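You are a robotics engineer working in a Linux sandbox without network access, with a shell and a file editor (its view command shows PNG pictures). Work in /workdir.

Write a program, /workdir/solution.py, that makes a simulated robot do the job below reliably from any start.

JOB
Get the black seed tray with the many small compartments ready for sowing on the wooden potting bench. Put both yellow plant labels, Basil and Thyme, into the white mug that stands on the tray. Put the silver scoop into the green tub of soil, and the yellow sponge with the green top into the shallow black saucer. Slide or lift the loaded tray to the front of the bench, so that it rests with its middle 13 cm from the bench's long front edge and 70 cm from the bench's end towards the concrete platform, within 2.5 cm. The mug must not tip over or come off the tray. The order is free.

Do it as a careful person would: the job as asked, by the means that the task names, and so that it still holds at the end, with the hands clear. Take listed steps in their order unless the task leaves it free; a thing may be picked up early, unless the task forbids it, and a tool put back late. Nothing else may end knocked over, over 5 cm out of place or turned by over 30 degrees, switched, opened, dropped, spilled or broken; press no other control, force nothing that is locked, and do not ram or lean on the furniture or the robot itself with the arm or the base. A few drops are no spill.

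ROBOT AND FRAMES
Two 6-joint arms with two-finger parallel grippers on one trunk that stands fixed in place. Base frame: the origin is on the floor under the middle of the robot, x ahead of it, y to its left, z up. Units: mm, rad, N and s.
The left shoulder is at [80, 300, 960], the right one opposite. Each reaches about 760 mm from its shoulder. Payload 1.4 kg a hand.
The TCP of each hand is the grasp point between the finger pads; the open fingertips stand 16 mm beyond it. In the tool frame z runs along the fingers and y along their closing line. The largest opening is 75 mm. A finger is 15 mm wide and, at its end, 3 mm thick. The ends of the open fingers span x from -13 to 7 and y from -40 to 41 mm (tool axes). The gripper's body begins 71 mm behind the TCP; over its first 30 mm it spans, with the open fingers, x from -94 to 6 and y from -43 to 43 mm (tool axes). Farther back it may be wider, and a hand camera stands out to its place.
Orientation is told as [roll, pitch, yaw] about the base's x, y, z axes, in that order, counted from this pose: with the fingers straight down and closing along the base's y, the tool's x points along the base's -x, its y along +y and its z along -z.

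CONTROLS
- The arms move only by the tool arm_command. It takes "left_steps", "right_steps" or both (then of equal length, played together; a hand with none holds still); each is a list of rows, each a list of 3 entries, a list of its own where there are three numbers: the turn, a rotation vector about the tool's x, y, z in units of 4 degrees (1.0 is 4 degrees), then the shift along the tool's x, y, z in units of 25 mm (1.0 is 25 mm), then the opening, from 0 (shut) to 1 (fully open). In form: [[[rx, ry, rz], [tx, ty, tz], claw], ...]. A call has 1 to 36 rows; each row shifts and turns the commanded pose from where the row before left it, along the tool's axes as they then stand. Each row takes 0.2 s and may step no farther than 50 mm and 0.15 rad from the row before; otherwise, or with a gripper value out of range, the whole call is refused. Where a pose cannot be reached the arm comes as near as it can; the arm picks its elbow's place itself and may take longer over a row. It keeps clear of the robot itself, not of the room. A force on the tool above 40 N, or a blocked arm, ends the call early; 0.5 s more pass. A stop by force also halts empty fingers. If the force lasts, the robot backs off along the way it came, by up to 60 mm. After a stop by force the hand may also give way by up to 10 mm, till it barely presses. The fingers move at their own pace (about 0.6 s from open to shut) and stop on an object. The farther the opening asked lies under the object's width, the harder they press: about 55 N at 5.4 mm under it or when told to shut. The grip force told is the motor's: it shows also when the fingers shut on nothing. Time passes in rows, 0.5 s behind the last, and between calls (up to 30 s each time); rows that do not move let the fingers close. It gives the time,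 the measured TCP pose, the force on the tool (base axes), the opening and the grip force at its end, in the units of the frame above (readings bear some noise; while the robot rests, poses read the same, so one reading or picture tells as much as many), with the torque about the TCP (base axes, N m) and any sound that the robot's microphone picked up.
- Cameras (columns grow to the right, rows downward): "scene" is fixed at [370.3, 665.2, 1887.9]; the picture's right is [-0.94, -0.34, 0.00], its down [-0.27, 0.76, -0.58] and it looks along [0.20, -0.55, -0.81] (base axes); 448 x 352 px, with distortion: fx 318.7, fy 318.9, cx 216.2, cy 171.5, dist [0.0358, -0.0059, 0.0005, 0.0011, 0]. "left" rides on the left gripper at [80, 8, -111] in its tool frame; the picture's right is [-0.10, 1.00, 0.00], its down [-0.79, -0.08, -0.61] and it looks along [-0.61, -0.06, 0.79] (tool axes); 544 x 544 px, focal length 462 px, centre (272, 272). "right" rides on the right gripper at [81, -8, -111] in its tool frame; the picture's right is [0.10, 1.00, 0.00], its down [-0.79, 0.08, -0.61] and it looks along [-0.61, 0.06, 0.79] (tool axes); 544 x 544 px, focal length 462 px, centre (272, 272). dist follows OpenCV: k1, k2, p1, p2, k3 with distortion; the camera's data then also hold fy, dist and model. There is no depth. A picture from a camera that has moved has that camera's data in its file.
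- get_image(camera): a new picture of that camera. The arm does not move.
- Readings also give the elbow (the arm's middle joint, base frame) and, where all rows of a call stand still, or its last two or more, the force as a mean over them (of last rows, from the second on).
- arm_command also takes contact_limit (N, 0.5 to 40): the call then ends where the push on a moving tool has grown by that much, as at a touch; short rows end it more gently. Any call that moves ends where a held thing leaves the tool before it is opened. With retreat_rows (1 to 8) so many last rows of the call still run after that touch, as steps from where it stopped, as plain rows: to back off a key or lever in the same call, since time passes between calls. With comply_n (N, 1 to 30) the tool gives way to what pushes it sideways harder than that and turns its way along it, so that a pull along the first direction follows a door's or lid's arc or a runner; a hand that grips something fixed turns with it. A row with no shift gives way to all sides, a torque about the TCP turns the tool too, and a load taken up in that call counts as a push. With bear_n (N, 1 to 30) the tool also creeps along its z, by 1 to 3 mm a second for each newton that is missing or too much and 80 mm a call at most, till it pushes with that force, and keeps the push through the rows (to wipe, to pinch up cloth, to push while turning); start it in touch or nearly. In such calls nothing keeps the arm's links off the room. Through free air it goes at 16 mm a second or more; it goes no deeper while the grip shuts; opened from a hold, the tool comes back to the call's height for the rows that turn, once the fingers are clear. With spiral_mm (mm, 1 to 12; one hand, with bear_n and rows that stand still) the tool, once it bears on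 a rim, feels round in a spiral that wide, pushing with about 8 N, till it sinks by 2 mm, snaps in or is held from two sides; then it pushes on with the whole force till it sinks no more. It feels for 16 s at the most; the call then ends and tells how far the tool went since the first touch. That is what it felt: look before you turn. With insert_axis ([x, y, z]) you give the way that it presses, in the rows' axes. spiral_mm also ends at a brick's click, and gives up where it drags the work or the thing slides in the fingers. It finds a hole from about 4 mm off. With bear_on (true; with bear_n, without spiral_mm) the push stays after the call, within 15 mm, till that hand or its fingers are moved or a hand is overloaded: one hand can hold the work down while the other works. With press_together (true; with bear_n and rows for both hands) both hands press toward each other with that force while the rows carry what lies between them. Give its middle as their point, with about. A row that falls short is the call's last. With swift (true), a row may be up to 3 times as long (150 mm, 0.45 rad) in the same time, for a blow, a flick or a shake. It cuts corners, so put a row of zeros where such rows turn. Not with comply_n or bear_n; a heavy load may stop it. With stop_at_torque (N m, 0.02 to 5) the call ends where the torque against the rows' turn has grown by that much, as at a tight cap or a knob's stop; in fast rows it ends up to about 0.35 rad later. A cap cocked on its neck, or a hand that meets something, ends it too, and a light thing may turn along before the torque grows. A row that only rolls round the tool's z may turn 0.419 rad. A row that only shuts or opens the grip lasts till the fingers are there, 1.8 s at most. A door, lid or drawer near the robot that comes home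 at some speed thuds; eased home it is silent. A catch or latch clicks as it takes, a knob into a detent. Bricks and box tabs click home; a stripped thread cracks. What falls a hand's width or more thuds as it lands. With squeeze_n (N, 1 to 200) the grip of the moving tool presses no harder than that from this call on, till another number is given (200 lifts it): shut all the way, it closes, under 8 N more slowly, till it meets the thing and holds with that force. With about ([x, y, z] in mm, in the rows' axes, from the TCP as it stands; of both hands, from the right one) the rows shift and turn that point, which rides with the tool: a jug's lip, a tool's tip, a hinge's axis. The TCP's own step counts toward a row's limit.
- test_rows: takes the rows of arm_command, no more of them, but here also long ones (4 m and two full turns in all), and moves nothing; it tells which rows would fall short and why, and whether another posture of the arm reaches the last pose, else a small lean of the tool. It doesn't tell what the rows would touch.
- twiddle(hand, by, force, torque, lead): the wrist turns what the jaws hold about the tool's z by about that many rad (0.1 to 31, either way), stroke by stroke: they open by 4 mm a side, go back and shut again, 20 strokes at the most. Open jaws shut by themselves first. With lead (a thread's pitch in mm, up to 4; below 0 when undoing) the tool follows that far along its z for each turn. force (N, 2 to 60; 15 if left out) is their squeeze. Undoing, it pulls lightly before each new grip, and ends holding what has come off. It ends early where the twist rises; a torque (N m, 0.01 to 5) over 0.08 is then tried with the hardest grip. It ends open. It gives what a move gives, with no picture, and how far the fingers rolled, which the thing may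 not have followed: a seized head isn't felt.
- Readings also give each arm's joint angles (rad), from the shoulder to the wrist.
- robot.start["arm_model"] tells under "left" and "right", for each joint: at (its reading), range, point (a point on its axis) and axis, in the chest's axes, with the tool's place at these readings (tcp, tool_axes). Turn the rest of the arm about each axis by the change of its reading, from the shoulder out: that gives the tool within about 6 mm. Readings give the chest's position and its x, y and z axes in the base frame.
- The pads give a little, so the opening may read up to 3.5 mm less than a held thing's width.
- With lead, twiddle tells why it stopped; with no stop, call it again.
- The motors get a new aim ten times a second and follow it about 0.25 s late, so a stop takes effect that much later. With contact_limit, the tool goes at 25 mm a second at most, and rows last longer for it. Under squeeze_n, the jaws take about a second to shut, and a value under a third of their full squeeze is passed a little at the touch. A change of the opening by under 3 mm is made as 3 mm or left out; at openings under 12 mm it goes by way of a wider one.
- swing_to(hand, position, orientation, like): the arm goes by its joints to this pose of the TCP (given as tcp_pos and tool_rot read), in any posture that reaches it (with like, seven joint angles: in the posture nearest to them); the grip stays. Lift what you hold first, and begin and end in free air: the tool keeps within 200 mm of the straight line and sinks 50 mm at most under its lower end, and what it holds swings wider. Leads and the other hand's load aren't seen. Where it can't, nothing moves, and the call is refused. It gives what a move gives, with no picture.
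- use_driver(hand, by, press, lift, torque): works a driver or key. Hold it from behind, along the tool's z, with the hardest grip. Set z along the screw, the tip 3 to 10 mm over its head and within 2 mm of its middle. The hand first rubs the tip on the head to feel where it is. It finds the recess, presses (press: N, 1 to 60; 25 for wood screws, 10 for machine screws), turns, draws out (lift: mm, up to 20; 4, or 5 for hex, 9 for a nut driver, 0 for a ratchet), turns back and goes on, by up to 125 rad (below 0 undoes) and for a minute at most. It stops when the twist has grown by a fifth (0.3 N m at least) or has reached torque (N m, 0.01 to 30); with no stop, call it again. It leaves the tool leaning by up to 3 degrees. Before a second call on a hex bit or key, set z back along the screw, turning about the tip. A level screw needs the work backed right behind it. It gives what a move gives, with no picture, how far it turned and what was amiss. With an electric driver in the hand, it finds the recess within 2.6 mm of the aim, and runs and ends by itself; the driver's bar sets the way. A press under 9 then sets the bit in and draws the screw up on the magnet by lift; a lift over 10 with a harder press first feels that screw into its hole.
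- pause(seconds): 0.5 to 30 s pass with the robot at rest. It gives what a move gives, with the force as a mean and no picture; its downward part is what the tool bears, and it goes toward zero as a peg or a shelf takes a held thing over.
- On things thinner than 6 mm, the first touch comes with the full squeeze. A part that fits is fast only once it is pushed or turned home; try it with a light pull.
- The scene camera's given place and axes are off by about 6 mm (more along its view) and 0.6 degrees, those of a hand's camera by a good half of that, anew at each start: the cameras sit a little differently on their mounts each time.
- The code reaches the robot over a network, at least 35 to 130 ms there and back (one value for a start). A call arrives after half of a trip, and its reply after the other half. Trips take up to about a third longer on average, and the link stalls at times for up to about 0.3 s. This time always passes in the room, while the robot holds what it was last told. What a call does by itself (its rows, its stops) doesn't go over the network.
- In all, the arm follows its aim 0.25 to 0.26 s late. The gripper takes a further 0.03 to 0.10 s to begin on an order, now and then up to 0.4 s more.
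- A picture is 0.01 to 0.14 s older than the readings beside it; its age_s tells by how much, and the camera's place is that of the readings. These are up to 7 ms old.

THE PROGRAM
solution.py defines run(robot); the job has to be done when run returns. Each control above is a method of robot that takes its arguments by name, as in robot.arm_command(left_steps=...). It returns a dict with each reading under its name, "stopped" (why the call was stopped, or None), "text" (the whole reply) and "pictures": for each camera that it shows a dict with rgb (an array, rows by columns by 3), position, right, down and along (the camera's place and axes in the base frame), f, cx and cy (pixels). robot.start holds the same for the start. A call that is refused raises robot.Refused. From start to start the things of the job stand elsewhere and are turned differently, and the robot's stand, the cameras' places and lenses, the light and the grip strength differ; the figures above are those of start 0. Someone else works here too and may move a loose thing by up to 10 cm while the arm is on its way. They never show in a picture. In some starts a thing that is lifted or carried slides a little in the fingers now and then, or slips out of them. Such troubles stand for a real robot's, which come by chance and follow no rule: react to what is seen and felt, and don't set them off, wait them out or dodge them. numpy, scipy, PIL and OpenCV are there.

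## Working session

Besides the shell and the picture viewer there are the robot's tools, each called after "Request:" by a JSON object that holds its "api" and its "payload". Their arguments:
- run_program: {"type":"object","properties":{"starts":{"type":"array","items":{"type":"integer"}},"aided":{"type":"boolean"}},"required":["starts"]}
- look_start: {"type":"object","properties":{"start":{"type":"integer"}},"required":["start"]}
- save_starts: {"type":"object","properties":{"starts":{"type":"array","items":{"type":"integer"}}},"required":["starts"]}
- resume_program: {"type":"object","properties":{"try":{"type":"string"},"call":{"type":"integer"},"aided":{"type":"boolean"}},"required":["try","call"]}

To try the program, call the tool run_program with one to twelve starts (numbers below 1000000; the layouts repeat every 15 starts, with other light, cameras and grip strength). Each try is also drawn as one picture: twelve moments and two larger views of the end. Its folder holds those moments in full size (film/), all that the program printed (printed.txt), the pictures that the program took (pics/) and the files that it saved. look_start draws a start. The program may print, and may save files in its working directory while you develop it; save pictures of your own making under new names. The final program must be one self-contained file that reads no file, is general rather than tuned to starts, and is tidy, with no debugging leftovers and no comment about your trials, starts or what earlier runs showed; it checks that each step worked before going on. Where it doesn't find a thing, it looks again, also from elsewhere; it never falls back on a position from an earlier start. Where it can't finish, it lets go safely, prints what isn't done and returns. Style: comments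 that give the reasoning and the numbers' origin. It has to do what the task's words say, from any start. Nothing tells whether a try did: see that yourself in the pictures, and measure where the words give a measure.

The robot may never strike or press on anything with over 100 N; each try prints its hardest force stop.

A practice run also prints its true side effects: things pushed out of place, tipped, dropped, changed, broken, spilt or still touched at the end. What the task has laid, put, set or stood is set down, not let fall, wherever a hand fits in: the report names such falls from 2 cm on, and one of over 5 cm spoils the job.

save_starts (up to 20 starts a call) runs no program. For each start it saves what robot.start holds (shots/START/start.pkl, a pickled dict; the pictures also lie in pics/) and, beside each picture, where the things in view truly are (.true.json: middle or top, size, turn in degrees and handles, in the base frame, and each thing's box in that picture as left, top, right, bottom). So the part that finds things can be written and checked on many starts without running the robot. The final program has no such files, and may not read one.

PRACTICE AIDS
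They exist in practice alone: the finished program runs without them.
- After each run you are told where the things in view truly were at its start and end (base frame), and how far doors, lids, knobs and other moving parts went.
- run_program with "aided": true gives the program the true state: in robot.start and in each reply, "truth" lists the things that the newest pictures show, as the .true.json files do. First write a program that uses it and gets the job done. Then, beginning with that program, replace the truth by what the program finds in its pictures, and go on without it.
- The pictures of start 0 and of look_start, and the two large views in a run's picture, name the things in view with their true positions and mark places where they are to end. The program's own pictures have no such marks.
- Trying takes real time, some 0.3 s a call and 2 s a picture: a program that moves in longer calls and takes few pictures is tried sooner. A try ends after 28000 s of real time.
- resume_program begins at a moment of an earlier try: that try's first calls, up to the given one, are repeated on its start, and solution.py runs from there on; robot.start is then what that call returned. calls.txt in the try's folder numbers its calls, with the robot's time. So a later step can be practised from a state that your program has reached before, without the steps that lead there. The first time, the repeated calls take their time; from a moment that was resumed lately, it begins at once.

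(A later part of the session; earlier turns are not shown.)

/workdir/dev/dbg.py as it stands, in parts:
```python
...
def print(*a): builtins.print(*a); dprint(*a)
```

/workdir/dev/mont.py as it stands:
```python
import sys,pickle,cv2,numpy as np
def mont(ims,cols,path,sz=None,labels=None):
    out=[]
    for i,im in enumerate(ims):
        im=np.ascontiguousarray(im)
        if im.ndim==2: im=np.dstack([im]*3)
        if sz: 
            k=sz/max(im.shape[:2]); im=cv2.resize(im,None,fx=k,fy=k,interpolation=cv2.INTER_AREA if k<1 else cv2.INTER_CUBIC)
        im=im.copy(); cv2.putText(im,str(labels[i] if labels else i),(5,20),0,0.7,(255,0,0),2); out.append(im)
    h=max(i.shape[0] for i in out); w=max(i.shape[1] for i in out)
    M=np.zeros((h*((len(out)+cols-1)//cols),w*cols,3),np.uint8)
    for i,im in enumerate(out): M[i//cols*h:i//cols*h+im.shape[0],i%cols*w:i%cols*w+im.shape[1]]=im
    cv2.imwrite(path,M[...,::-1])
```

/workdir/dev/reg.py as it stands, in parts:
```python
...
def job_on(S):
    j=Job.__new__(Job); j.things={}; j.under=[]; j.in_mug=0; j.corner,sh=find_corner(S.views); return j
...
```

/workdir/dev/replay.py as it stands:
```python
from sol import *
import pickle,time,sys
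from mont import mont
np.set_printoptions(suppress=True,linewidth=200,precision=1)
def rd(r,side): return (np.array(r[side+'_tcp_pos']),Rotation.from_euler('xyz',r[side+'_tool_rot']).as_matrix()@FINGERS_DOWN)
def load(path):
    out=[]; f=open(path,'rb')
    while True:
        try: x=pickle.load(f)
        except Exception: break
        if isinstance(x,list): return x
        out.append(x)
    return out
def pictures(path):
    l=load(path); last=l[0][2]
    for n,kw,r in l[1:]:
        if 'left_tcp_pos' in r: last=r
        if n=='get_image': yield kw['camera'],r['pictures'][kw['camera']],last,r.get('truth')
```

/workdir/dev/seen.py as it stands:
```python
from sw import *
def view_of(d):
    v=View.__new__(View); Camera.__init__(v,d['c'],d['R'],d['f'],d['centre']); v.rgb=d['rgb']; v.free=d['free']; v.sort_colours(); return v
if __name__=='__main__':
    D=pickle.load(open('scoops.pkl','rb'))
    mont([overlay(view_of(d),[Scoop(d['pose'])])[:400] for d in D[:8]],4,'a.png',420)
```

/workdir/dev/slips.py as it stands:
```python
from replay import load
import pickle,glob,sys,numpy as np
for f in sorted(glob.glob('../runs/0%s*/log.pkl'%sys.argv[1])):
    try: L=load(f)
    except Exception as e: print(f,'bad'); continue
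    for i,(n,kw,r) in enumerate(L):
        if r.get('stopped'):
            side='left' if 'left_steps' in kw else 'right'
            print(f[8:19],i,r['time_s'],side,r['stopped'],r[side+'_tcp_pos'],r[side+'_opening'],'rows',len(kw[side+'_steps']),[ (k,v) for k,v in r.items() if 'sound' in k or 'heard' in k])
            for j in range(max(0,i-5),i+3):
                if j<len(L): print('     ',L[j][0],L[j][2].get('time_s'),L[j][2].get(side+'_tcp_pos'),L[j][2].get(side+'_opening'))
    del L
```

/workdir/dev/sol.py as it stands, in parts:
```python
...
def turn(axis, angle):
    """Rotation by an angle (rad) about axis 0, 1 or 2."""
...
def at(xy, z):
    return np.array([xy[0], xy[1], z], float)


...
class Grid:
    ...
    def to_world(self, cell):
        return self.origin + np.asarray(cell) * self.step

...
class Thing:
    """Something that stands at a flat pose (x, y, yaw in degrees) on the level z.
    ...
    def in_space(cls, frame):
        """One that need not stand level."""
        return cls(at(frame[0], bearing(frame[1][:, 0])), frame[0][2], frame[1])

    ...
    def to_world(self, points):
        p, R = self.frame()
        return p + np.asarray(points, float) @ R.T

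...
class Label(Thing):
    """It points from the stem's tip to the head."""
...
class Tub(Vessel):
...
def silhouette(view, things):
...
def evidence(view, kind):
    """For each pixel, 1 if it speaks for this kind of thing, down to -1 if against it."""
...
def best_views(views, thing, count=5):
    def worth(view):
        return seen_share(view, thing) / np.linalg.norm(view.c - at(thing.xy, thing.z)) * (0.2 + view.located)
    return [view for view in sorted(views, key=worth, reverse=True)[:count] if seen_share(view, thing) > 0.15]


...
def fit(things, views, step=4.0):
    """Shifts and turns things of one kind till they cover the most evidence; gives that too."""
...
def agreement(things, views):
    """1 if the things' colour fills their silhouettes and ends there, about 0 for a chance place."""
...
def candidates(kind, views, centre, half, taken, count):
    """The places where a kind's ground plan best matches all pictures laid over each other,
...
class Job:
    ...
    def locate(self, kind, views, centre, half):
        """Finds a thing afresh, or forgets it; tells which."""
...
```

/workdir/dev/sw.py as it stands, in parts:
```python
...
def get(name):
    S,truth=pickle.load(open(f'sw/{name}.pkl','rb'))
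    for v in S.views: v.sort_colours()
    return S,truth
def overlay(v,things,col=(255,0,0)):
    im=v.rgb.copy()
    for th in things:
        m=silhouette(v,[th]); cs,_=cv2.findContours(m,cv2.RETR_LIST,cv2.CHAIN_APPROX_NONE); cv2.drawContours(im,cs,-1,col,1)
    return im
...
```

Request:
{"api": "run_program", "payload": {"starts": [35,36,37,40,41,43], "aided": true}}

```text
start 35: the program ran to its end; ended at 623 s after 299 calls; force stops 0; side effects: none; picture: runs/016_start35/film.png
truly, at the start (base frame, mm): plant label middle [510.0, -170.0, 883.0], turned 0.0 degrees; enamel mug middle [584.0, 56.0, 970.0], turned 0.0 degrees; plant label middle [503.0, -194.0, 881.0], turned 8.0 degrees; soil scoop middle [495.0, 390.0, 901.0], turned 90.0 degrees; green soil tub middle [657.0, 426.0, 926.0], turned 92.0 degrees; sponge middle [607.0, -197.0, 896.0]; black pot saucer middle [630.0, -350.0, 892.0], turned 0.0 degrees; seed tray middle [589.0, 101.0, 905.0], turned 6.0 degrees; potting bench top top [760.0, -130.0, 880.0], turned -90.0 degrees; hand brush middle [540.0, -550.0, 919.0], turned -88.0 degrees; left potting bench drawer middle [680.0, 193.0, 741.0], slid to 0.0 (shut 0.0, open 385.0); right potting bench drawer middle [680.0, -452.0, 741.0], slid to -0.0 (shut 0.0, open 385.0)
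truly, at the end (base frame, mm): plant label middle [572.0, -133.0, 976.0], turned -17.0 degrees; enamel mug middle [588.0, -129.0, 970.0], turned 1.0 degrees; plant label middle [567.0, -133.0, 980.0], turned -45.0 degrees; soil scoop middle [649.0, 466.0, 953.0], turned 109.0 degrees; green soil tub middle [657.0, 426.0, 926.0], turned 92.0 degrees; sponge middle [635.0, -353.0, 900.0]; black pot saucer middle [630.0, -350.0, 892.0], turned 0.0 degrees; seed tray middle [592.0, -82.0, 905.0], turned 7.0 degrees; potting bench top top [760.0, -130.0, 880.0], turned -90.0 degrees; hand brush middle [540.0, -550.0, 919.0], turned -88.0 degrees
truly, parts that move: left potting bench drawer slides from 0 (shut) to 385 (open) mm: 0 at the start, 0 to 0 on the way, 0 at the end; right potting bench drawer slides from 0 (shut) to 385 (open) mm: -0 at the start, -0 to -0 on the way, -0 at the end; desk fan speed dial turns from 0 (shut) to 120 (open) degrees: 0 at the start, 0 to 0 on the way, 0 at the end; desk fan vanes turns from 0 (shut) to 180 (open) degrees: 0 at the start, 0 to 0 on the way, 0 at the end; small spray bottle trigger turns from 0 (shut) to 20 (open) degrees: -0 at the start, -0 to -0 on the way, -0 at the end
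Looking again, as the right arm was stopped: stopped in row 7 (right hand): the held thing left the tool; the commanded pose is now the measured one.
The job is done.

start 36: the program ran to its end; ended at 678 s after 321 calls; force stops 0; side effects: none; picture: runs/016_start36/film.png
truly, at the start (base frame, mm): plant label middle [510.0, -270.0, 883.0], turned 0.0 degrees; enamel mug middle [580.0, -66.0, 970.0], turned 0.0 degrees; plant label middle [476.0, -294.0, 881.0], turned -2.0 degrees; soil scoop middle [495.0, 290.0, 901.0], turned 90.0 degrees; green soil tub middle [676.0, 412.0, 926.0], turned -1.0 degrees; sponge middle [693.0, -233.0, 896.0]; black pot saucer middle [630.0, -450.0, 892.0], turned 0.0 degrees; seed tray middle [585.0, -21.0, 905.0], turned 6.0 degrees; potting bench top top [760.0, -230.0, 880.0], turned -90.0 degrees; hand brush middle [540.0, -650.0, 919.0], turned -88.0 degrees; left potting bench drawer middle [680.0, 93.0, 741.0], slid to 0.0 (shut 0.0, open 385.0); right potting bench drawer middle [680.0, -552.0, 741.0], slid to -0.0 (shut 0.0, open 385.0)
truly, at the end (base frame, mm): enamel mug middle [577.0, -224.0, 970.0], turned 1.0 degrees; plant label middle [562.0, -220.0, 977.0], turned -137.0 degrees; soil scoop middle [656.0, 437.0, 952.0], turned 116.0 degrees; green soil tub middle [676.0, 412.0, 926.0], turned -1.0 degrees; sponge middle [631.0, -448.0, 900.0]; black pot saucer middle [630.0, -450.0, 892.0], turned 0.0 degrees; seed tray middle [581.0, -178.0, 905.0], turned 7.0 degrees; potting bench top top [760.0, -230.0, 880.0], turned -90.0 degrees; hand brush middle [540.0, -650.0, 919.0], turned -88.0 degrees
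truly, parts that move: left potting bench drawer slides from 0 (shut) to 385 (open) mm: 0 at the start, 0 to 0 on the way, 0 at the end; right potting bench drawer slides from 0 (shut) to 385 (open) mm: -0 at the start, -0 to -0 on the way, -0 at the end; small spray bottle trigger turns from 0 (shut) to 20 (open) degrees: -0 at the start, -0 to -0 on the way, -0 at the end; desk fan speed dial turns from 0 (shut) to 120 (open) degrees: 0 at the start, 0 to 0 on the way, 0 at the end
Looking again, as the right arm was stopped: stopped in row 9 (right hand): the held thing left the tool; the commanded pose is now the measured one.
The job is done.

start 37: the program ran to its end; ended at 578 s after 261 calls; force stops 0; side effects: none; picture: runs/016_start37/film.png
truly, at the start (base frame, mm): plant label middle [511.0, -268.0, 883.0], turned 3.0 degrees; enamel mug middle [578.0, -55.0, 970.0], turned 0.0 degrees; plant label middle [494.0, -295.0, 881.0], turned -75.0 degrees; soil scoop middle [479.0, 242.0, 901.0], turned 89.0 degrees; green soil tub middle [665.0, 337.0, 926.0], turned 168.0 degrees; sponge middle [679.0, -244.0, 896.0]; black pot saucer middle [630.0, -450.0, 892.0], turned 0.0 degrees; seed tray middle [583.0, -10.0, 905.0], turned 6.0 degrees; potting bench top top [760.0, -230.0, 880.0], turned -90.0 degrees; hand brush middle [540.0, -650.0, 919.0], turned -88.0 degrees; right potting bench drawer middle [680.0, -552.0, 741.0], slid to -0.0 (shut 0.0, open 385.0)
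truly, at the end (base frame, mm): plant label middle [562.0, -218.0, 977.0], turned -101.0 degrees; enamel mug middle [579.0, -222.0, 970.0], turned -1.0 degrees; plant label middle [558.0, -224.0, 979.0], turned -86.0 degrees; soil scoop middle [671.0, 364.0, 951.0], turned 71.0 degrees; green soil tub middle [668.0, 337.0, 926.0], turned 168.0 degrees; sponge middle [628.0, -449.0, 900.0]; black pot saucer middle [630.0, -450.0, 892.0], turned 0.0 degrees; seed tray middle [582.0, -177.0, 905.0], turned 6.0 degrees; potting bench top top [760.0, -230.0, 880.0], turned -90.0 degrees; hand brush middle [540.0, -650.0, 919.0], turned -88.0 degrees
truly, parts that move: right potting bench drawer slides from 0 (shut) to 385 (open) mm: -0 at the start, -0 to -0 on the way, -0 at the end; left potting bench drawer slides from 0 (shut) to 385 (open) mm: 0 at the start, 0 to 0 on the way, 0 at the end; desk fan speed dial turns from 0 (shut) to 120 (open) degrees: 0 at the start, 0 to 0 on the way, 0 at the end
The job is done.

start 40: the program ran to its end; ended at 774 s after 365 calls; force stops 0; side effects: none; picture: runs/016_start40/film.png
truly, at the start (base frame, mm): plant label middle [509.0, -120.0, 883.0], turned -2.0 degrees; enamel mug middle [645.0, 85.0, 970.0], turned 0.0 degrees; plant label middle [520.0, -180.0, 881.0], turned 0.0 degrees; soil scoop middle [495.0, 440.0, 901.0], turned 90.0 degrees; green soil tub middle [650.0, 460.0, 926.0], turned 0.0 degrees; sponge middle [650.0, -150.0, 896.0]; black pot saucer middle [630.0, -300.0, 892.0], turned 0.0 degrees; seed tray middle [650.0, 130.0, 905.0], turned 6.0 degrees; potting bench top top [760.0, -80.0, 880.0], turned -90.0 degrees; hand brush middle [540.0, -500.0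, 919.0], turned -88.0 degrees; left potting bench drawer middle [680.0, 243.0, 741.0], slid to 0.0 (shut 0.0, open 385.0); right potting bench drawer middle [680.0, -402.0, 741.0], slid to -0.0 (shut 0.0, open 385.0)
truly, at the end (base frame, mm): enamel mug middle [589.0, -73.0, 970.0], turned 2.0 degrees; plant label middle [569.0, -73.0, 977.0], turned -101.0 degrees; soil scoop middle [639.0, 492.0, 952.0], turned 101.0 degrees; green soil tub middle [650.0, 460.0, 926.0], turned 0.0 degrees; sponge middle [636.0, -300.0, 900.0]; black pot saucer middle [630.0, -300.0, 892.0], turned 0.0 degrees; seed tray middle [592.0, -25.0, 905.0], turned 8.0 degrees; potting bench top top [760.0, -80.0, 880.0], turned -90.0 degrees; hand brush middle [540.0, -500.0, 919.0], turned -88.0 degrees
truly, parts that move: left potting bench drawer slides from 0 (shut) to 385 (open) mm: 0 at the start, 0 to 0 on the way, 0 at the end; right potting bench drawer slides from 0 (shut) to 385 (open) mm: -0 at the start, -0 to -0 on the way, -0 at the end; desk fan speed dial turns from 0 (shut) to 120 (open) degrees: 0 at the start, 0 to 0 on the way, 0 at the end; desk fan vanes turns from 0 (shut) to 180 (open) degrees: 0 at the start, 0 to 0 on the way, 0 at the end; small spray bottle trigger turns from 0 (shut) to 20 (open) degrees: -0 at the start, -0 to -0 on the way, -0 at the end
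Looking again, as the tub was not found.
Looking again, as the tub was not found.
The job is done.

start 41: the program ran to its end; ended at 614 s after 294 calls; force stops 0; side effects: none; picture: runs/016_start41/film.png
truly, at the start (base frame, mm): plant label middle [510.0, -170.0, 884.0], turned 0.0 degrees; enamel mug middle [595.0, 43.0, 970.0], turned 0.0 degrees; plant label middle [519.0, -202.0, 881.0], turned 6.0 degrees; soil scoop middle [490.0, 443.0, 901.0], turned 86.0 degrees; green soil tub middle [678.0, 423.0, 926.0], turned -179.0 degrees; sponge middle [693.0, -132.0, 896.0]; black pot saucer middle [630.0, -350.0, 892.0], turned 0.0 degrees; seed tray middle [600.0, 88.0, 905.0], turned 6.0 degrees; potting bench top top [760.0, -130.0, 880.0], turned -90.0 degrees; hand brush middle [540.0, -550.0, 919.0], turned -88.0 degrees; left potting bench drawer middle [680.0, 193.0, 741.0], slid to 0.0 (shut 0.0, open 385.0); right potting bench drawer middle [680.0, -452.0, 741.0], slid to -0.0 (shut 0.0, open 385.0)
truly, at the end (base frame, mm): plant label middle [572.0, -134.0, 976.0], turned -12.0 degrees; enamel mug middle [587.0, -130.0, 970.0], turned 0.0 degrees; plant label middle [566.0, -134.0, 980.0], turned -38.0 degrees; soil scoop middle [681.0, 461.0, 953.0], turned 88.0 degrees; green soil tub middle [678.0, 423.0, 926.0], turned -179.0 degrees; sponge middle [636.0, -349.0, 900.0]; black pot saucer middle [632.0, -350.0, 892.0], turned 0.0 degrees; seed tray middle [592.0, -83.0, 905.0], turned 7.0 degrees; hand brush middle [540.0, -550.0, 919.0], turned -88.0 degrees
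truly, parts that move: left potting bench drawer slides from 0 (shut) to 385 (open) mm: 0 at the start, 0 to 0 on the way, 0 at the end; right potting bench drawer slides from 0 (shut) to 385 (open) mm: -0 at the start, -0 to -0 on the way, -0 at the end; desk fan vanes turns from 0 (shut) to 180 (open) degrees: 0 at the start, 0 to 0 on the way, 0 at the end; desk fan speed dial turns from 0 (shut) to 120 (open) degrees: 0 at the start, 0 to 0 on the way, 0 at the end; small spray bottle trigger turns from 0 (shut) to 20 (open) degrees: -0 at the start, -0 to -0 on the way, -0 at the end
Looking again, as the right arm was stopped: stopped in row 8 (right hand): the held thing left the tool; the commanded pose is now the measured one.
The job is done.

start 43: the program ran to its end; ended at 537 s after 244 calls; force stops 0; side effects: none; picture: runs/016_start43/film.png
truly, at the start (base frame, mm): plant label middle [510.0, -120.0, 883.0], turned 0.0 degrees; enamel mug middle [576.0, 90.0, 970.0], turned 0.0 degrees; plant label middle [494.0, -144.0, 881.0], turned -110.0 degrees; soil scoop middle [491.0, 409.0, 901.0], turned -88.0 degrees; green soil tub middle [664.0, 456.0, 926.0], turned -75.0 degrees; sponge middle [641.0, -93.0, 896.0]; black pot saucer middle [630.0, -300.0, 892.0], turned 0.0 degrees; seed tray middle [581.0, 135.0, 905.0], turned 6.0 degrees; potting bench top top [760.0, -80.0, 880.0], turned -90.0 degrees; hand brush middle [540.0, -500.0, 919.0], turned -88.0 degrees; left potting bench drawer middle [680.0, 243.0, 741.0], slid to 0.0 (shut 0.0, open 385.0); right potting bench drawer middle [680.0, -402.0, 741.0], slid to -0.0 (shut 0.0, open 385.0)
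truly, at the end (base frame, mm): plant label middle [561.0, -73.0, 976.0], turned -117.0 degrees; enamel mug middle [578.0, -75.0, 970.0], turned 0.0 degrees; soil scoop middle [664.0, 415.0, 952.0], turned -111.0 degrees; green soil tub middle [665.0, 456.0, 926.0], turned -76.0 degrees; sponge middle [635.0, -301.0, 900.0]; black pot saucer middle [630.0, -300.0, 892.0], turned 0.0 degrees; seed tray middle [584.0, -29.0, 905.0], turned 6.0 degrees; potting bench top top [760.0, -80.0, 880.0], turned -90.0 degrees; hand brush middle [540.0, -500.0, 919.0], turned -88.0 degrees
truly, parts that move: left potting bench drawer slides from 0 (shut) to 385 (open) mm: 0 at the start, 0 to 0 on the way, 0 at the end; right potting bench drawer slides from 0 (shut) to 385 (open) mm: -0 at the start, -0 to -0 on the way, -0 at the end; desk fan speed dial turns from 0 (shut) to 120 (open) degrees: 0 at the start, 0 to 0 on the way, 0 at the end; desk fan vanes turns from 0 (shut) to 180 (open) degrees: 0 at the start, 0 to 0 on the way, 0 at the end; small spray bottle trigger turns from 0 (shut) to 20 (open) degrees: -0 at the start, -0 to -0 on the way, -0 at the end
The job is done.
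```

```bash
cd /workdir/dev; python3 slips.py 16; grep -n "tub\|scoop\|Looking\|survey" ../runs/016_start40/debug.txt | cut -c1-200; for s in 35 36 41; do grep -n "plan\|Looking\|survey" ../runs/016_start$s/debug.txt | cut -c1-200; done
```

```text
016_start35 137 265.8 right stopped in row 7 (right hand): the held thing left the tool; the commanded pose is now the measured one [548.0, 68.6, 1091.6] 15.4 rows 8 []
      arm_command 260.3 [545.4, 63.0, 1136.5] 35.4
      arm_command 261.3 [545.3, 63.0, 1136.6] 35.4
      get_image None None None
      get_image None None None
      arm_command 263.2 [545.6, 65.3, 1133.6] 35.4
      arm_command 265.8 [548.0, 68.6, 1091.6] 15.4
      arm_command 266.7 [548.2, 68.3, 1091.5] 0.0
      arm_command 268.5 [548.6, 67.8, 1091.4] 20.0
016_start36 99 194.3 right stopped in row 9 (right hand): the held thing left the tool; the commanded pose is now the measured one [509.9, -305.7, 935.6] 0.0 rows 9 []
      arm_command 185.5 [511.8, -304.8, 895.8] 27.2
      arm_command 186.6 [511.7, -304.6, 895.7] 27.2
      arm_command 187.8 [512.4, -304.6, 897.2] 27.2
      get_image None None None
      arm_command 191.6 [511.6, -305.1, 895.9] 10.5
      arm_command 194.3 [509.9, -305.7, 935.6] 0.0
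      arm_command 195.3 [509.8, -305.6, 935.7] 0.0
      arm_command 197.0 [509.9, -305.7, 935.6] 20.1
016_start41 134 268.8 right stopped in row 8 (right hand): the held thing left the tool; the commanded pose is now the measured one [565.7, 48.0, 1075.6] 19.1 rows 8 []
      arm_command 263.2 [563.0, 45.9, 1124.1] 35.4
      arm_command 264.2 [563.0, 46.0, 1124.0] 35.4
      get_image None None None
      get_image None None None
      arm_command 266.4 [564.1, 47.0, 1120.7] 35.4
      arm_command 268.8 [565.7, 48.0, 1075.6] 19.1
      arm_command 269.8 [565.8, 47.3, 1075.6] 0.0
      arm_command 271.6 [565.6, 47.9, 1075.9] 20.0
4:tub [639.7 457.8   0. ] 0.76
8:filled tub [0.  0.2 0.  0.6]
9:scoop [485.5 440.6  92.5] 0.34
12:survey at 104.1 in_mug 0 [([509.0, -120.0, 883.0], -2.0, 2, [880.0, 885.0]), ([520.0, -180.0, 881.0], 0.0, 0, [880.0, 882.0])]
13:filled tub [0.  0.2 0.  0.6]
56:plan left scoop [73.7  1.8 28.5] [-30.9 -39.5  -7. ]
62:confirm tub [0.6 0.8 0. ] 0.83 0.83 True
66:filled tub [33.7]
89:tub [740.7 447.8   0. ] 0.23
93:scoop [705.8 511.8  76. ] 0.22
96:survey at 572.1 in_mug 2 [([573.0, -69.0, 977.0], -107.0, 54, [932.0, 1022.0]), ([569.0, -73.0, 977.0], -101.0, 54, [933.0, 1021.0])]
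97:Looking again, as the tub was not found.
101:tub [727.  443.3   0. ] 0.22
105:scoop [706.3 502.8  74.5] 0.25
108:survey at 673.8 in_mug 2 [([573.0, -69.0, 977.0], -107.0, 54, [932.0, 1022.0]), ([569.0, -73.0, 977.0], -101.0, 54, [933.0, 1021.0])]
109:Looking again, as the tub was not found.
113:tub [640.7 460.    0. ] 0.64
117:filled tub [17.2  8.2 15.3 35.9 22.6]
120:survey at 774.3 in_mug 2 [([573.0, -69.0, 977.0], -107.0, 54, [932.0, 1022.0]), ([569.0, -73.0, 977.0], -101.0, 54, [933.0, 1021.0])]
121:filled tub [17.2  8.2 15.3 35.9 22.6]
12:survey at 102.4 in_mug 0 [([510.0, -170.0, 883.0], 0.0, 0, [882.0, 884.0]), ([503.0, -194.0, 881.0], 8.0, 0, [880.0, 882.0])]
14:plan right sponge [ 0.  0. 26.] [-35. -10.  -0.]
28:plan right label [39.3  0.  16.6] [-20.   0.  -0.]
42:plan right label [35.  15.8 16.3] [-10.   0. -90.]
53:Looking again, as the right arm was stopped: stopped in row 7 (right hand): the held thing left the tool; the commanded pose is now the measured one.
65:survey at 377.2 in_mug 2 [([568.0, 52.0, 976.0], -19.0, 52, [934.0, 1019.0]), ([562.0, 53.0, 981.0], -44.0, 62, [929.0, 1032.0])]
67:plan left scoop [73.6  1.4 28.8] [-29.7 -29.6  -4.8]
79:plan left tray [  32.2 -105.    49.5] [-40.   0. 180.]
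100:survey at 622.7 in_mug 2 [([572.0, -133.0, 976.0], -17.0, 52, [934.0, 1019.0]), ([567.0, -133.0, 980.0], -45.0, 61, [929.0, 1032.0])]
12:survey at 102.5 in_mug 0 [([510.0, -270.0, 883.0], 0.0, 4, [880.0, 886.0]), ([476.0, -294.0, 881.0], -2.0, 0, [880.0, 882.0])]
14:plan right sponge [ 0.  0. 21.] [-45.   0.  -0.]
28:plan right label [-35.   -0.   15.5] [  0.   0. 180.]
34:Looking again, as the right arm was stopped: stopped in row 9 (right hand): the held thing left the tool; the commanded pose is now the measured one.
46:survey at 307.0 in_mug 0 [([512.0, -273.0, 883.0], 1.0, 4, [880.0, 886.0]), ([476.0, -294.0, 881.0], -3.0, 0, [880.0, 882.0])]
48:plan right label [-35.   -0.   15.5] [  0.   0. 180.]
62:plan right label [35.  21.3 16. ] [ -5.   0. -90.]
76:plan left scoop [74.7  1.9 28.8] [-10.9 -39.5  -7. ]
88:plan right tray [  32.7 -105.    48.6] [-45.   0. 180.]
109:survey at 677.8 in_mug 2 [([582.0, -224.0, 980.0], 94.0, 59, [934.0, 1025.0]), ([562.0, -220.0, 977.0], -137.0, 54, [931.0, 1023.0])]
12:survey at 104.7 in_mug 0 [([510.0, -170.0, 884.0], 0.0, 3, [880.0, 888.0]), ([519.0, -202.0, 881.0], 6.0, 0, [880.0, 882.0])]
14:plan right sponge [-0.  0. 21.] [-50.   0. 180.]
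28:plan right label [37.9  0.  16.6] [-25.   0.  -0.]
42:plan right label [35.  15.8 16.3] [-10.   0. -90.]
53:Looking again, as the right arm was stopped: stopped in row 8 (right hand): the held thing left the tool; the commanded pose is now the measured one.
65:survey at 382.9 in_mug 2 [([580.0, 39.0, 976.0], -12.0, 52, [934.0, 1018.0]), ([574.0, 38.0, 980.0], -39.0, 61, [929.0, 1032.0])]
67:plan left scoop [73.7  1.8 28.5] [-30.9 -39.5  -7. ]
79:plan left tray [ -21.  -105.    49.5] [-40.   0. 180.]
100:survey at 614.1 in_mug 2 [([572.0, -134.0, 976.0], -12.0, 52, [934.0, 1018.0]), ([566.0, -134.0, 980.0], -38.0, 61, [929.0, 1031.0])]
```

```bash
cd /workdir/dev; sed -n 28,54p ../runs/016_start35/debug.txt | cut -c1-260; sed -n 42,54p ../runs/016_start41/debug.txt | cut -c1-260; python3 - <<'E'
from replay import *
for s,i0 in ((35,137),(41,134)):
    L=load(f'../runs/016_start{s}/log.pkl')
    for j in range(i0-3,i0+2):
        n,kw,r=L[j]; t=r.get('truth'); t=t['things'] if isinstance(t,dict) else (t or [])
        print(s,j,n,r.get('right_tcp_pos'),[(x['centre'],x.get('yaw'),x.get('tilt'),x.get('foot_top_z')) for x in t if 'label' in x['name']])
    print(np.array([r[1] for r in L[i0][1]['right_steps']])*25)
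    print(L[i0][2]['text'][:900])
E
```

```text
plan right label [39.3  0.  16.6] [-20.   0.  -0.]
confirm label [-0.4  1.5  0.1] 0.95 0.96 True
touch t 188.6 true [ 508.2 -136.6  896.3] read-aim [ 0.8 -1.1  3.1] [ 0.4  0.  -0.1] roll -0.9 F [8.9, 2.4, 4.5] open 75.1 0.1 None []
down t 192.0 true [ 509.2 -136.7  896. ] read-aim [ 1.7 -1.2  2.9] [ 0.1 -0.4 -0.2] roll 0.4 F [-4.3, -1.6, -0.4] open 75.1 0.1 None []
confirm label [0.1 0.1 0.2] 0.9 0.9 True
shut t 195.4 true [ 509.7 -135.6  896.4] read-aim [ 1.9 -1.3  3.2] [ 0.2 -0.3 -0.1] roll 0.4 F [-1.3, -0.9, 1.1] open 61.3 14.4 None []
hold 61.3 [-10.   -2.  -33.5] 0.51 0.52
hold 61.3 [ 0.  -1.  -1.5] 0.78 0.8
confirm mug [-0.5 -0.1  0. ] 0.3 0.31 True
above t 213.6 true [ 572.2   46.4 1121.9] read-aim [ 0.2 -4.2  1.6] [-0.1  0.6 -0.1] roll 0.3 F [-4.2, -2.0, -2.2] open 61.3 14.6 None []
  above truth [(array([  0.,   0., 198.]), 75, [1027.0, 1129.0]), (array([ -65., -250.,    1.]), 0, [880.0, 882.0])] believed [  2.4   3.6 199.6]
inside t 221.7 true [ 571.9   48.9 1031.1] read-aim [1.1 0.  7.9] [ 0.4 -0.4  0. ] roll 0.2 F [-0.1, -0.8, 2.0] open 61.3 14.7 None []
filled mug [15.9]
  released truth [(array([-1., -3., 96.]), 52, [934.0, 1018.0]), (array([ -65., -250.,    1.]), 0, [880.0, 882.0])] believed None
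plan right label [35.  15.8 16.3] [-10.   0. -90.]
confirm label [-0.2  0.  -0.1] 0.98 0.98 True
touch t 245.5 true [ 482.6 -168.6  895.7] read-aim [2.5 0.5 4.9] [0.1 0.3 0.3] roll 0.1 F [5.7, 2.0, 3.5] open 48.1 0.2 None []
down t 245.5 true [ 482.6 -168.6  895.7] read-aim [2.5 0.5 4.9] [0.1 0.3 0.3] roll 0.1 F [5.7, 2.0, 3.5] open 48.1 0.2 None []
confirm label [ 0.  -0.2 -0.2] 0.97 0.97 True
shut t 249.0 true [ 482.9 -168.9  895.8] read-aim [2.4 1.2 5. ] [ 0.2 -0.2  0.3] roll 0.2 F [1.1, 0.4, 2.2] open 35.4 10.5 None []
hold 35.4 [ 0.  -1.5  0. ] 0.94 0.96
hold 35.4 [-0.5 -0.5  0. ] 0.93 0.95
confirm mug [-0.2 -0.4  0. ] 0.33 0.34 True
above t 263.2 true [ 553.8   53.6 1118.4] read-aim [-0.3 -2.8  3.9] [ 0.  -0.1  0.4] roll 74.9 F [-1.8, -1.1, -0.4] open 35.4 10.7 None []
  above truth [(array([-1., -3., 96.]), 52, [934.0, 1018.0]), (array([ -5.,  -2., 200.]), 75, [1029.0, 1131.0])] believed [ -3.8  -3.7 200.4]
Looking again, as the right arm was stopped: stopped in row 7 (right hand): the held thing left the tool; the commanded pose is now the measured one.
corner [460.7 609.1  -1. ] 0.032946322 21
plan right label [35.  15.8 16.3] [-10.   0. -90.]
confirm label [ 0.   0.  -0.2] 0.98 0.98 True
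touch t 247.9 true [ 497.6 -166.8  895.5] read-aim [-0.2 -0.2  4.4] [0.2 0.1 0. ] roll 0.0 F [5.6, 2.0, 4.5] open 48.0 0.1 None []
down t 247.9 true [ 497.6 -166.8  895.5] read-aim [-0.2 -0.2  4.4] [0.2 0.1 0. ] roll 0.0 F [5.6, 2.0, 4.5] open 48.0 0.1 None []
confirm label [ 0.   0.  -0.1] 0.96 0.96 True
shut t 251.3 true [ 497.1 -167.1  895.8] read-aim [-0.3 -0.   4.4] [ 0.2 -0.2  0.2] roll 0.0 F [-0.5, 0.3, 2.0] open 35.4 9.2 None []
hold 35.4 [ 0.  0. -1.] 0.94 0.95
hold 35.4 [ 1.  0. -5.] 0.87 0.95
confirm mug [0.2 0.4 0. ] 0.3 0.3 True
above t 266.4 true [ 556.3   51.9 1118.5] read-aim [-1.9 -2.2  5.4] [-0.3 -0.3  0.2] roll 74.9 F [-1.4, -1.8, 1.1] open 35.4 9.2 None []
  above truth [(array([ 1., -4., 96.]), 52, [934.0, 1018.0]), (array([ -3.,  -3., 202.]), 75, [1031.0, 1133.0])] believed [ -4.4  -3.3 200.5]
Looking again, as the right arm was stopped: stopped in row 8 (right hand): the held thing left the tool; the commanded pose is now the measured one.
corner [438.9 620.8   0.8] 0.03340634 22
35 134 get_image None [([567.0, 53.0, 976.0], -18.0, 52, [934.0, 1018.0]), ([563.0, 51.0, 1083.0], -54.0, 75, [1032.0, 1134.0])]
35 135 get_image None [([567.0, 53.0, 976.0], -18.0, 52, [934.0, 1018.0]), ([563.0, 51.0, 1083.0], -54.0, 75, [1032.0, 1134.0])]
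35 136 arm_command [545.6, 65.3, 1133.6] [([567.0, 53.0, 976.0], -18.0, 52, [934.0, 1018.0]), ([563.0, 54.0, 1080.0], -54.0, 75, [1029.0, 1131.0])]
35 137 arm_command [548.0, 68.6, 1091.6] [([568.0, 52.0, 976.0], -19.0, 52, [934.0, 1019.0]), ([562.0, 53.0, 981.0], -44.0, 62, [929.0, 1032.0])]
35 138 arm_command [548.2, 68.3, 1091.5] [([568.0, 52.0, 976.0], -19.0, 52, [934.0, 1019.0]), ([562.0, 53.0, 981.0], -44.0, 62, [929.0, 1032.0])]
[[ 0.2 -7.6  1.8]
 [ 0.2 -7.6  1.8]
 [ 0.2 -7.6  1.8]
 [ 0.2 -7.6  1.8]
 [ 0.2 -7.6  1.8]
 [ 0.2 -7.6  1.7]
 [ 0.   0.   0. ]
 [ 0.   0.   0. ]]
time_s: 265.8
left_tcp_pos: [460.3, 173.5, 1188.9]
left_tool_rot: [0.667, 0.122, -2.167]
left_contact_force: [0.2, 0.4, 0.6]
left_wrist_torque: [0.01, -0.02, 0.0]
left_opening: 75.1
left_grip_force: 0.0
left_joint angles: [0.396, 0.136, 0.0, 1.04, 1.29, 1.541, -1.803]
left_elbow: [112.0, 278.1, 1221.9]
right_tcp_pos: [548.0, 68.6, 1091.6]
right_tool_rot: [1.363, 0.0, -1.183]
right_contact_force: [2.4, 0.8, -0.5]
right_wrist_torque: [0.0, -0.03, 0.06]
right_opening: 15.4
right_grip_force: 0.0
right_joint angles: [0.646, 0.412, 0.0, 1.639, -0.265, 1.824, 1.625]
right_elbow: [160.0, -223.9, 1202.1]
right joints allow a turn about the tool's z of: [0.349, -3.665]
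chest position: [-0.2, -0.0, 959.9]
chest axes: [[1.0, 0.0, 0.0], [0.0, 1.0, 0.0], [0.0, 0.0, 1.0]]
stopped in row 7 (right hand): the held thing left the tool; the commanded pose is now the measured one
41 131 get_image None [([580.0, 39.0, 976.0], -12.0, 52, [934.0, 1018.0]), ([575.0, 39.0, 1086.0], -52.0, 75, [1034.0, 1137.0])]
41 132 get_image None [([580.0, 39.0, 976.0], -12.0, 52, [934.0, 1018.0]), ([575.0, 39.0, 1086.0], -52.0, 75, [1034.0, 1137.0])]
41 133 arm_command [564.1, 47.0, 1120.7] [([580.0, 39.0, 976.0], -12.0, 52, [934.0, 1018.0]), ([576.0, 40.0, 1082.0], -52.0, 75, [1031.0, 1133.0])]
41 134 arm_command [565.7, 48.0, 1075.6] [([580.0, 39.0, 976.0], -12.0, 52, [934.0, 1018.0]), ([574.0, 38.0, 980.0], -39.0, 61, [929.0, 1032.0])]
41 135 arm_command [565.8, 47.3, 1075.6] [([580.0, 39.0, 976.0], -12.0, 52, [934.0, 1018.0]), ([574.0, 38.0, 980.0], -39.0, 61, [929.0, 1032.0])]
[[ 0.2 -7.5  2.1]
 [ 0.2 -7.5  2.1]
 [ 0.2 -7.5  2.1]
 [ 0.2 -7.5  2.1]
 [ 0.2 -7.5  2.1]
 [ 0.2 -7.5  2.1]
 [ 0.   0.   0. ]
 [ 0.   0.   0. ]]
time_s: 268.8
left_tcp_pos: [465.5, 154.9, 1213.9]
left_tool_rot: [0.78, 0.143, -2.145]
left_contact_force: [-1.2, 0.7, 1.3]
left_mean force: [-1.67, 1.15, -2.5]
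left_wrist_torque: [-0.02, -0.01, 0.01]
left_opening: 75.0
left_grip_force: 0.1
left_joint angles: [0.449, 0.126, 0.0, 1.025, 1.201, 1.583, -1.759]
left_elbow: [107.9, 277.0, 1222.1]
right_tcp_pos: [565.7, 48.0, 1075.6]
right_tool_rot: [1.316, -0.026, -1.15]
right_contact_force: [-3.1, -2.7, -0.5]
right_mean force: [-0.48, -0.38, 2.7]
right_wrist_torque: [0.03, 0.01, 0.0]
right_opening: 19.1
right_grip_force: 0.0
right_joint angles: [0.574, 0.436, 0.0, 1.621, -0.229, 1.726, 1.585]
right_elbow: [171.0, -227.9, 1199.0]
right joints allow a turn about the tool's z of: [0.349, -3.665]
chest position: [-0.0, -0.2, 960.1]
chest axes: [[1.0, 0.0, 0.0], [0.0, 1.0, 0.0], [0.0, 0.0, 1.0]]
stopped in row 8 (right hand): the held thing left
```

```bash
cd /workdir/dev; python3 - <<'E'
from replay import *
ims=[]
for s,i0 in ((35,137),(41,134)):
    L=load(f'../runs/016_start{s}/log.pkl')
    for j in (i0-3,i0-2): ims.append(list(L[j][2]['pictures'].values())[0]['rgb'])
mont(ims,4,'a.png',450)
E
```

```text
(no output)
```

View /workdir/dev/a.png

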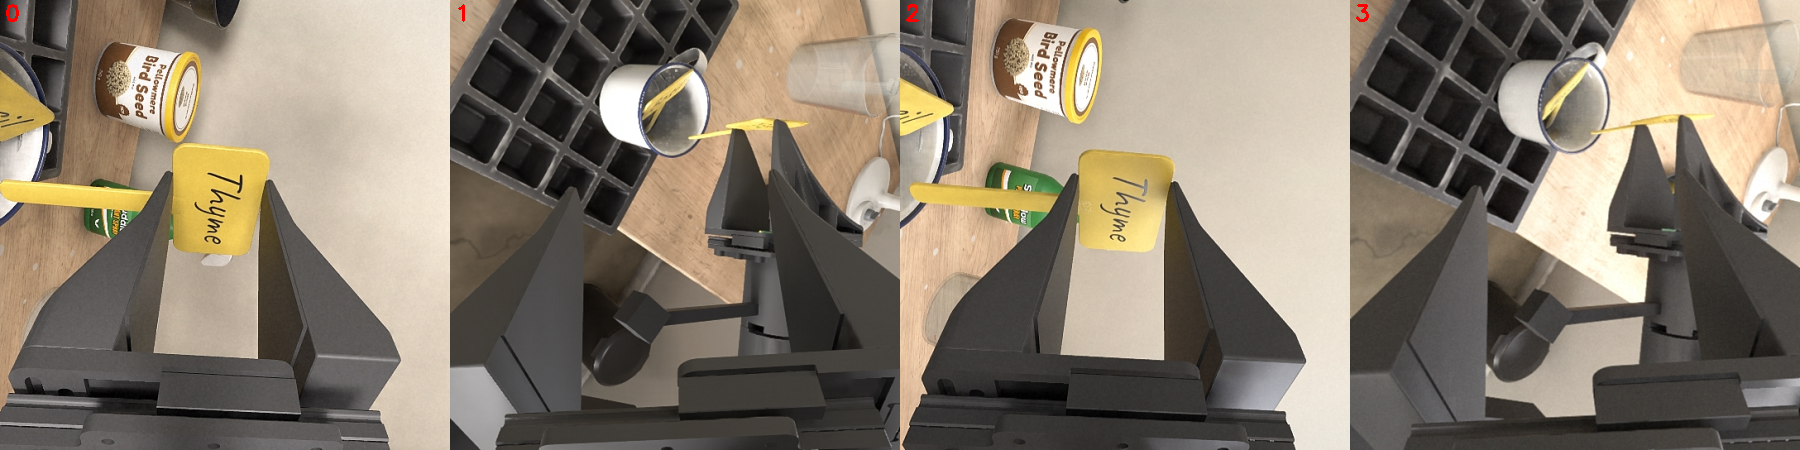

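```bash
cd /workdir/dev; python3 - <<'E'
from seen import *
ims=[]
for s in (35,41):
    D=[d for d in load(f'../runs/016_start{s}/seen.pkl') if d['kind']=='Mug']
    d=D[1]; v=view_of(d); m=d['pose']
    print(m,v.c)
    c=at(m[:2],976)+([-1,-3,0] if s==35 else [1,-4,0]); y=71 if s==35 else 78
    im=v.rgb.copy()
    for h,col in ((y,(255,0,0)),(y+180,(0,0,255))):
        th=Label.in_space((c,turn(2,np.radians(h))@turn(1,-np.radians(52))))
        mk=silhouette(v,[th]); cs,_=cv2.findContours(mk,cv2.RETR_LIST,cv2.CHAIN_APPROX_NONE); cv2.drawContours(im,cs,-1,col,1)
    ims+=[v.rgb[30:230,160:360],im[30:230,160:360]]
mont(ims,4,'a.png',450)
E
```

```text
[572.1  48.    0. ] [ 441.3  260.8 1298. ]
[575.   45.8   0. ] [ 442.   258.6 1295.1]
```

View /workdir/dev/a.png

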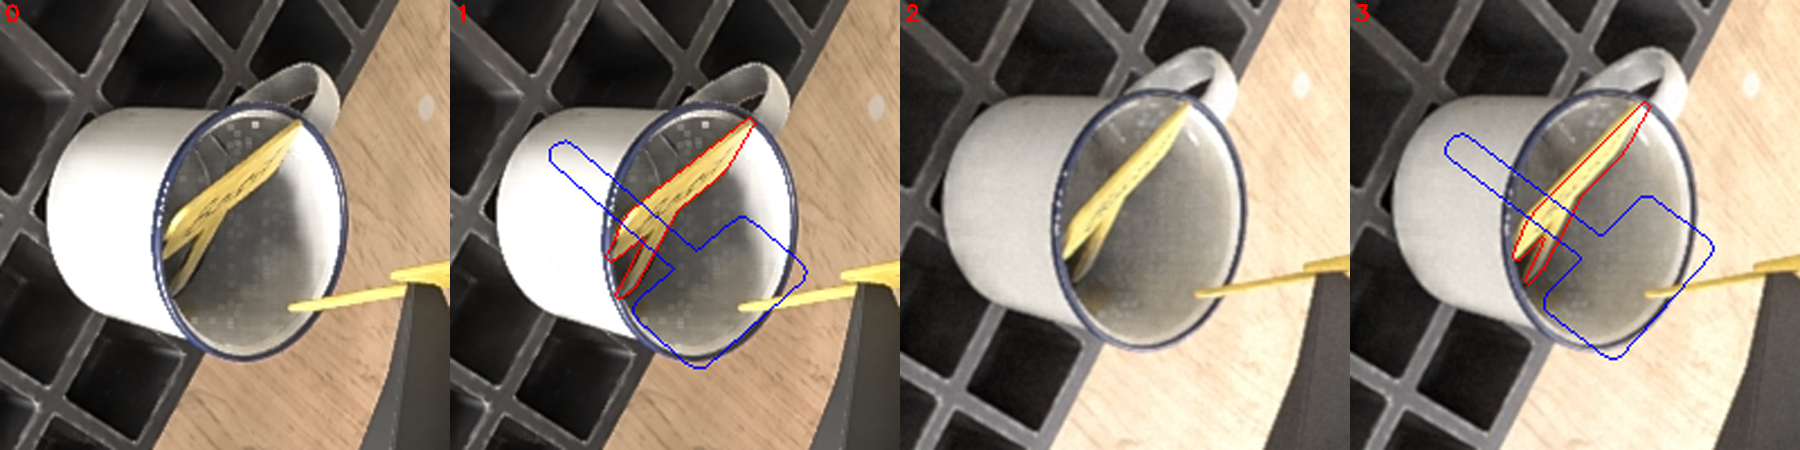

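```bash
cd /workdir/dev; python3 sw.py 016_start40; python3 - <<'E'
from reg import *
S,T=get('016_start40_1'); j=job_on(S); c,h=Thing(j.corner).to_world([190,-620,0]),(185,580)
j.locate(Tray,S.views,c,h)
for g in candidates(Tub,S.views,c,h,[j.things[Tray]],4):
    some=best_views(S.views,g); t=fit([g],some)[0]; print(g.pose,t[0].pose,agreement(t,some),agreement([g],some))
t=Tub((640,459,0)); some=best_views(S.views,t); print(agreement([t],some)); t2=fit([t],some)[0]; print(t2[0].pose,agreement(t2,some))
mont([overlay(v,[t,Tub((740,448,0))]) for v in some]+[np.dstack([(evidence(v,Tub)*127+128).astype(np.uint8)]*3) for v in some],5,'a.png',360)
E
```

```text
[747.2 456.3   0. ] [740.7 447.8   0. ] 0.23144332722071437 0.21591983022325978
0.6159502916127958
[640.  459.8   0. ] 0.6171868392596773
```

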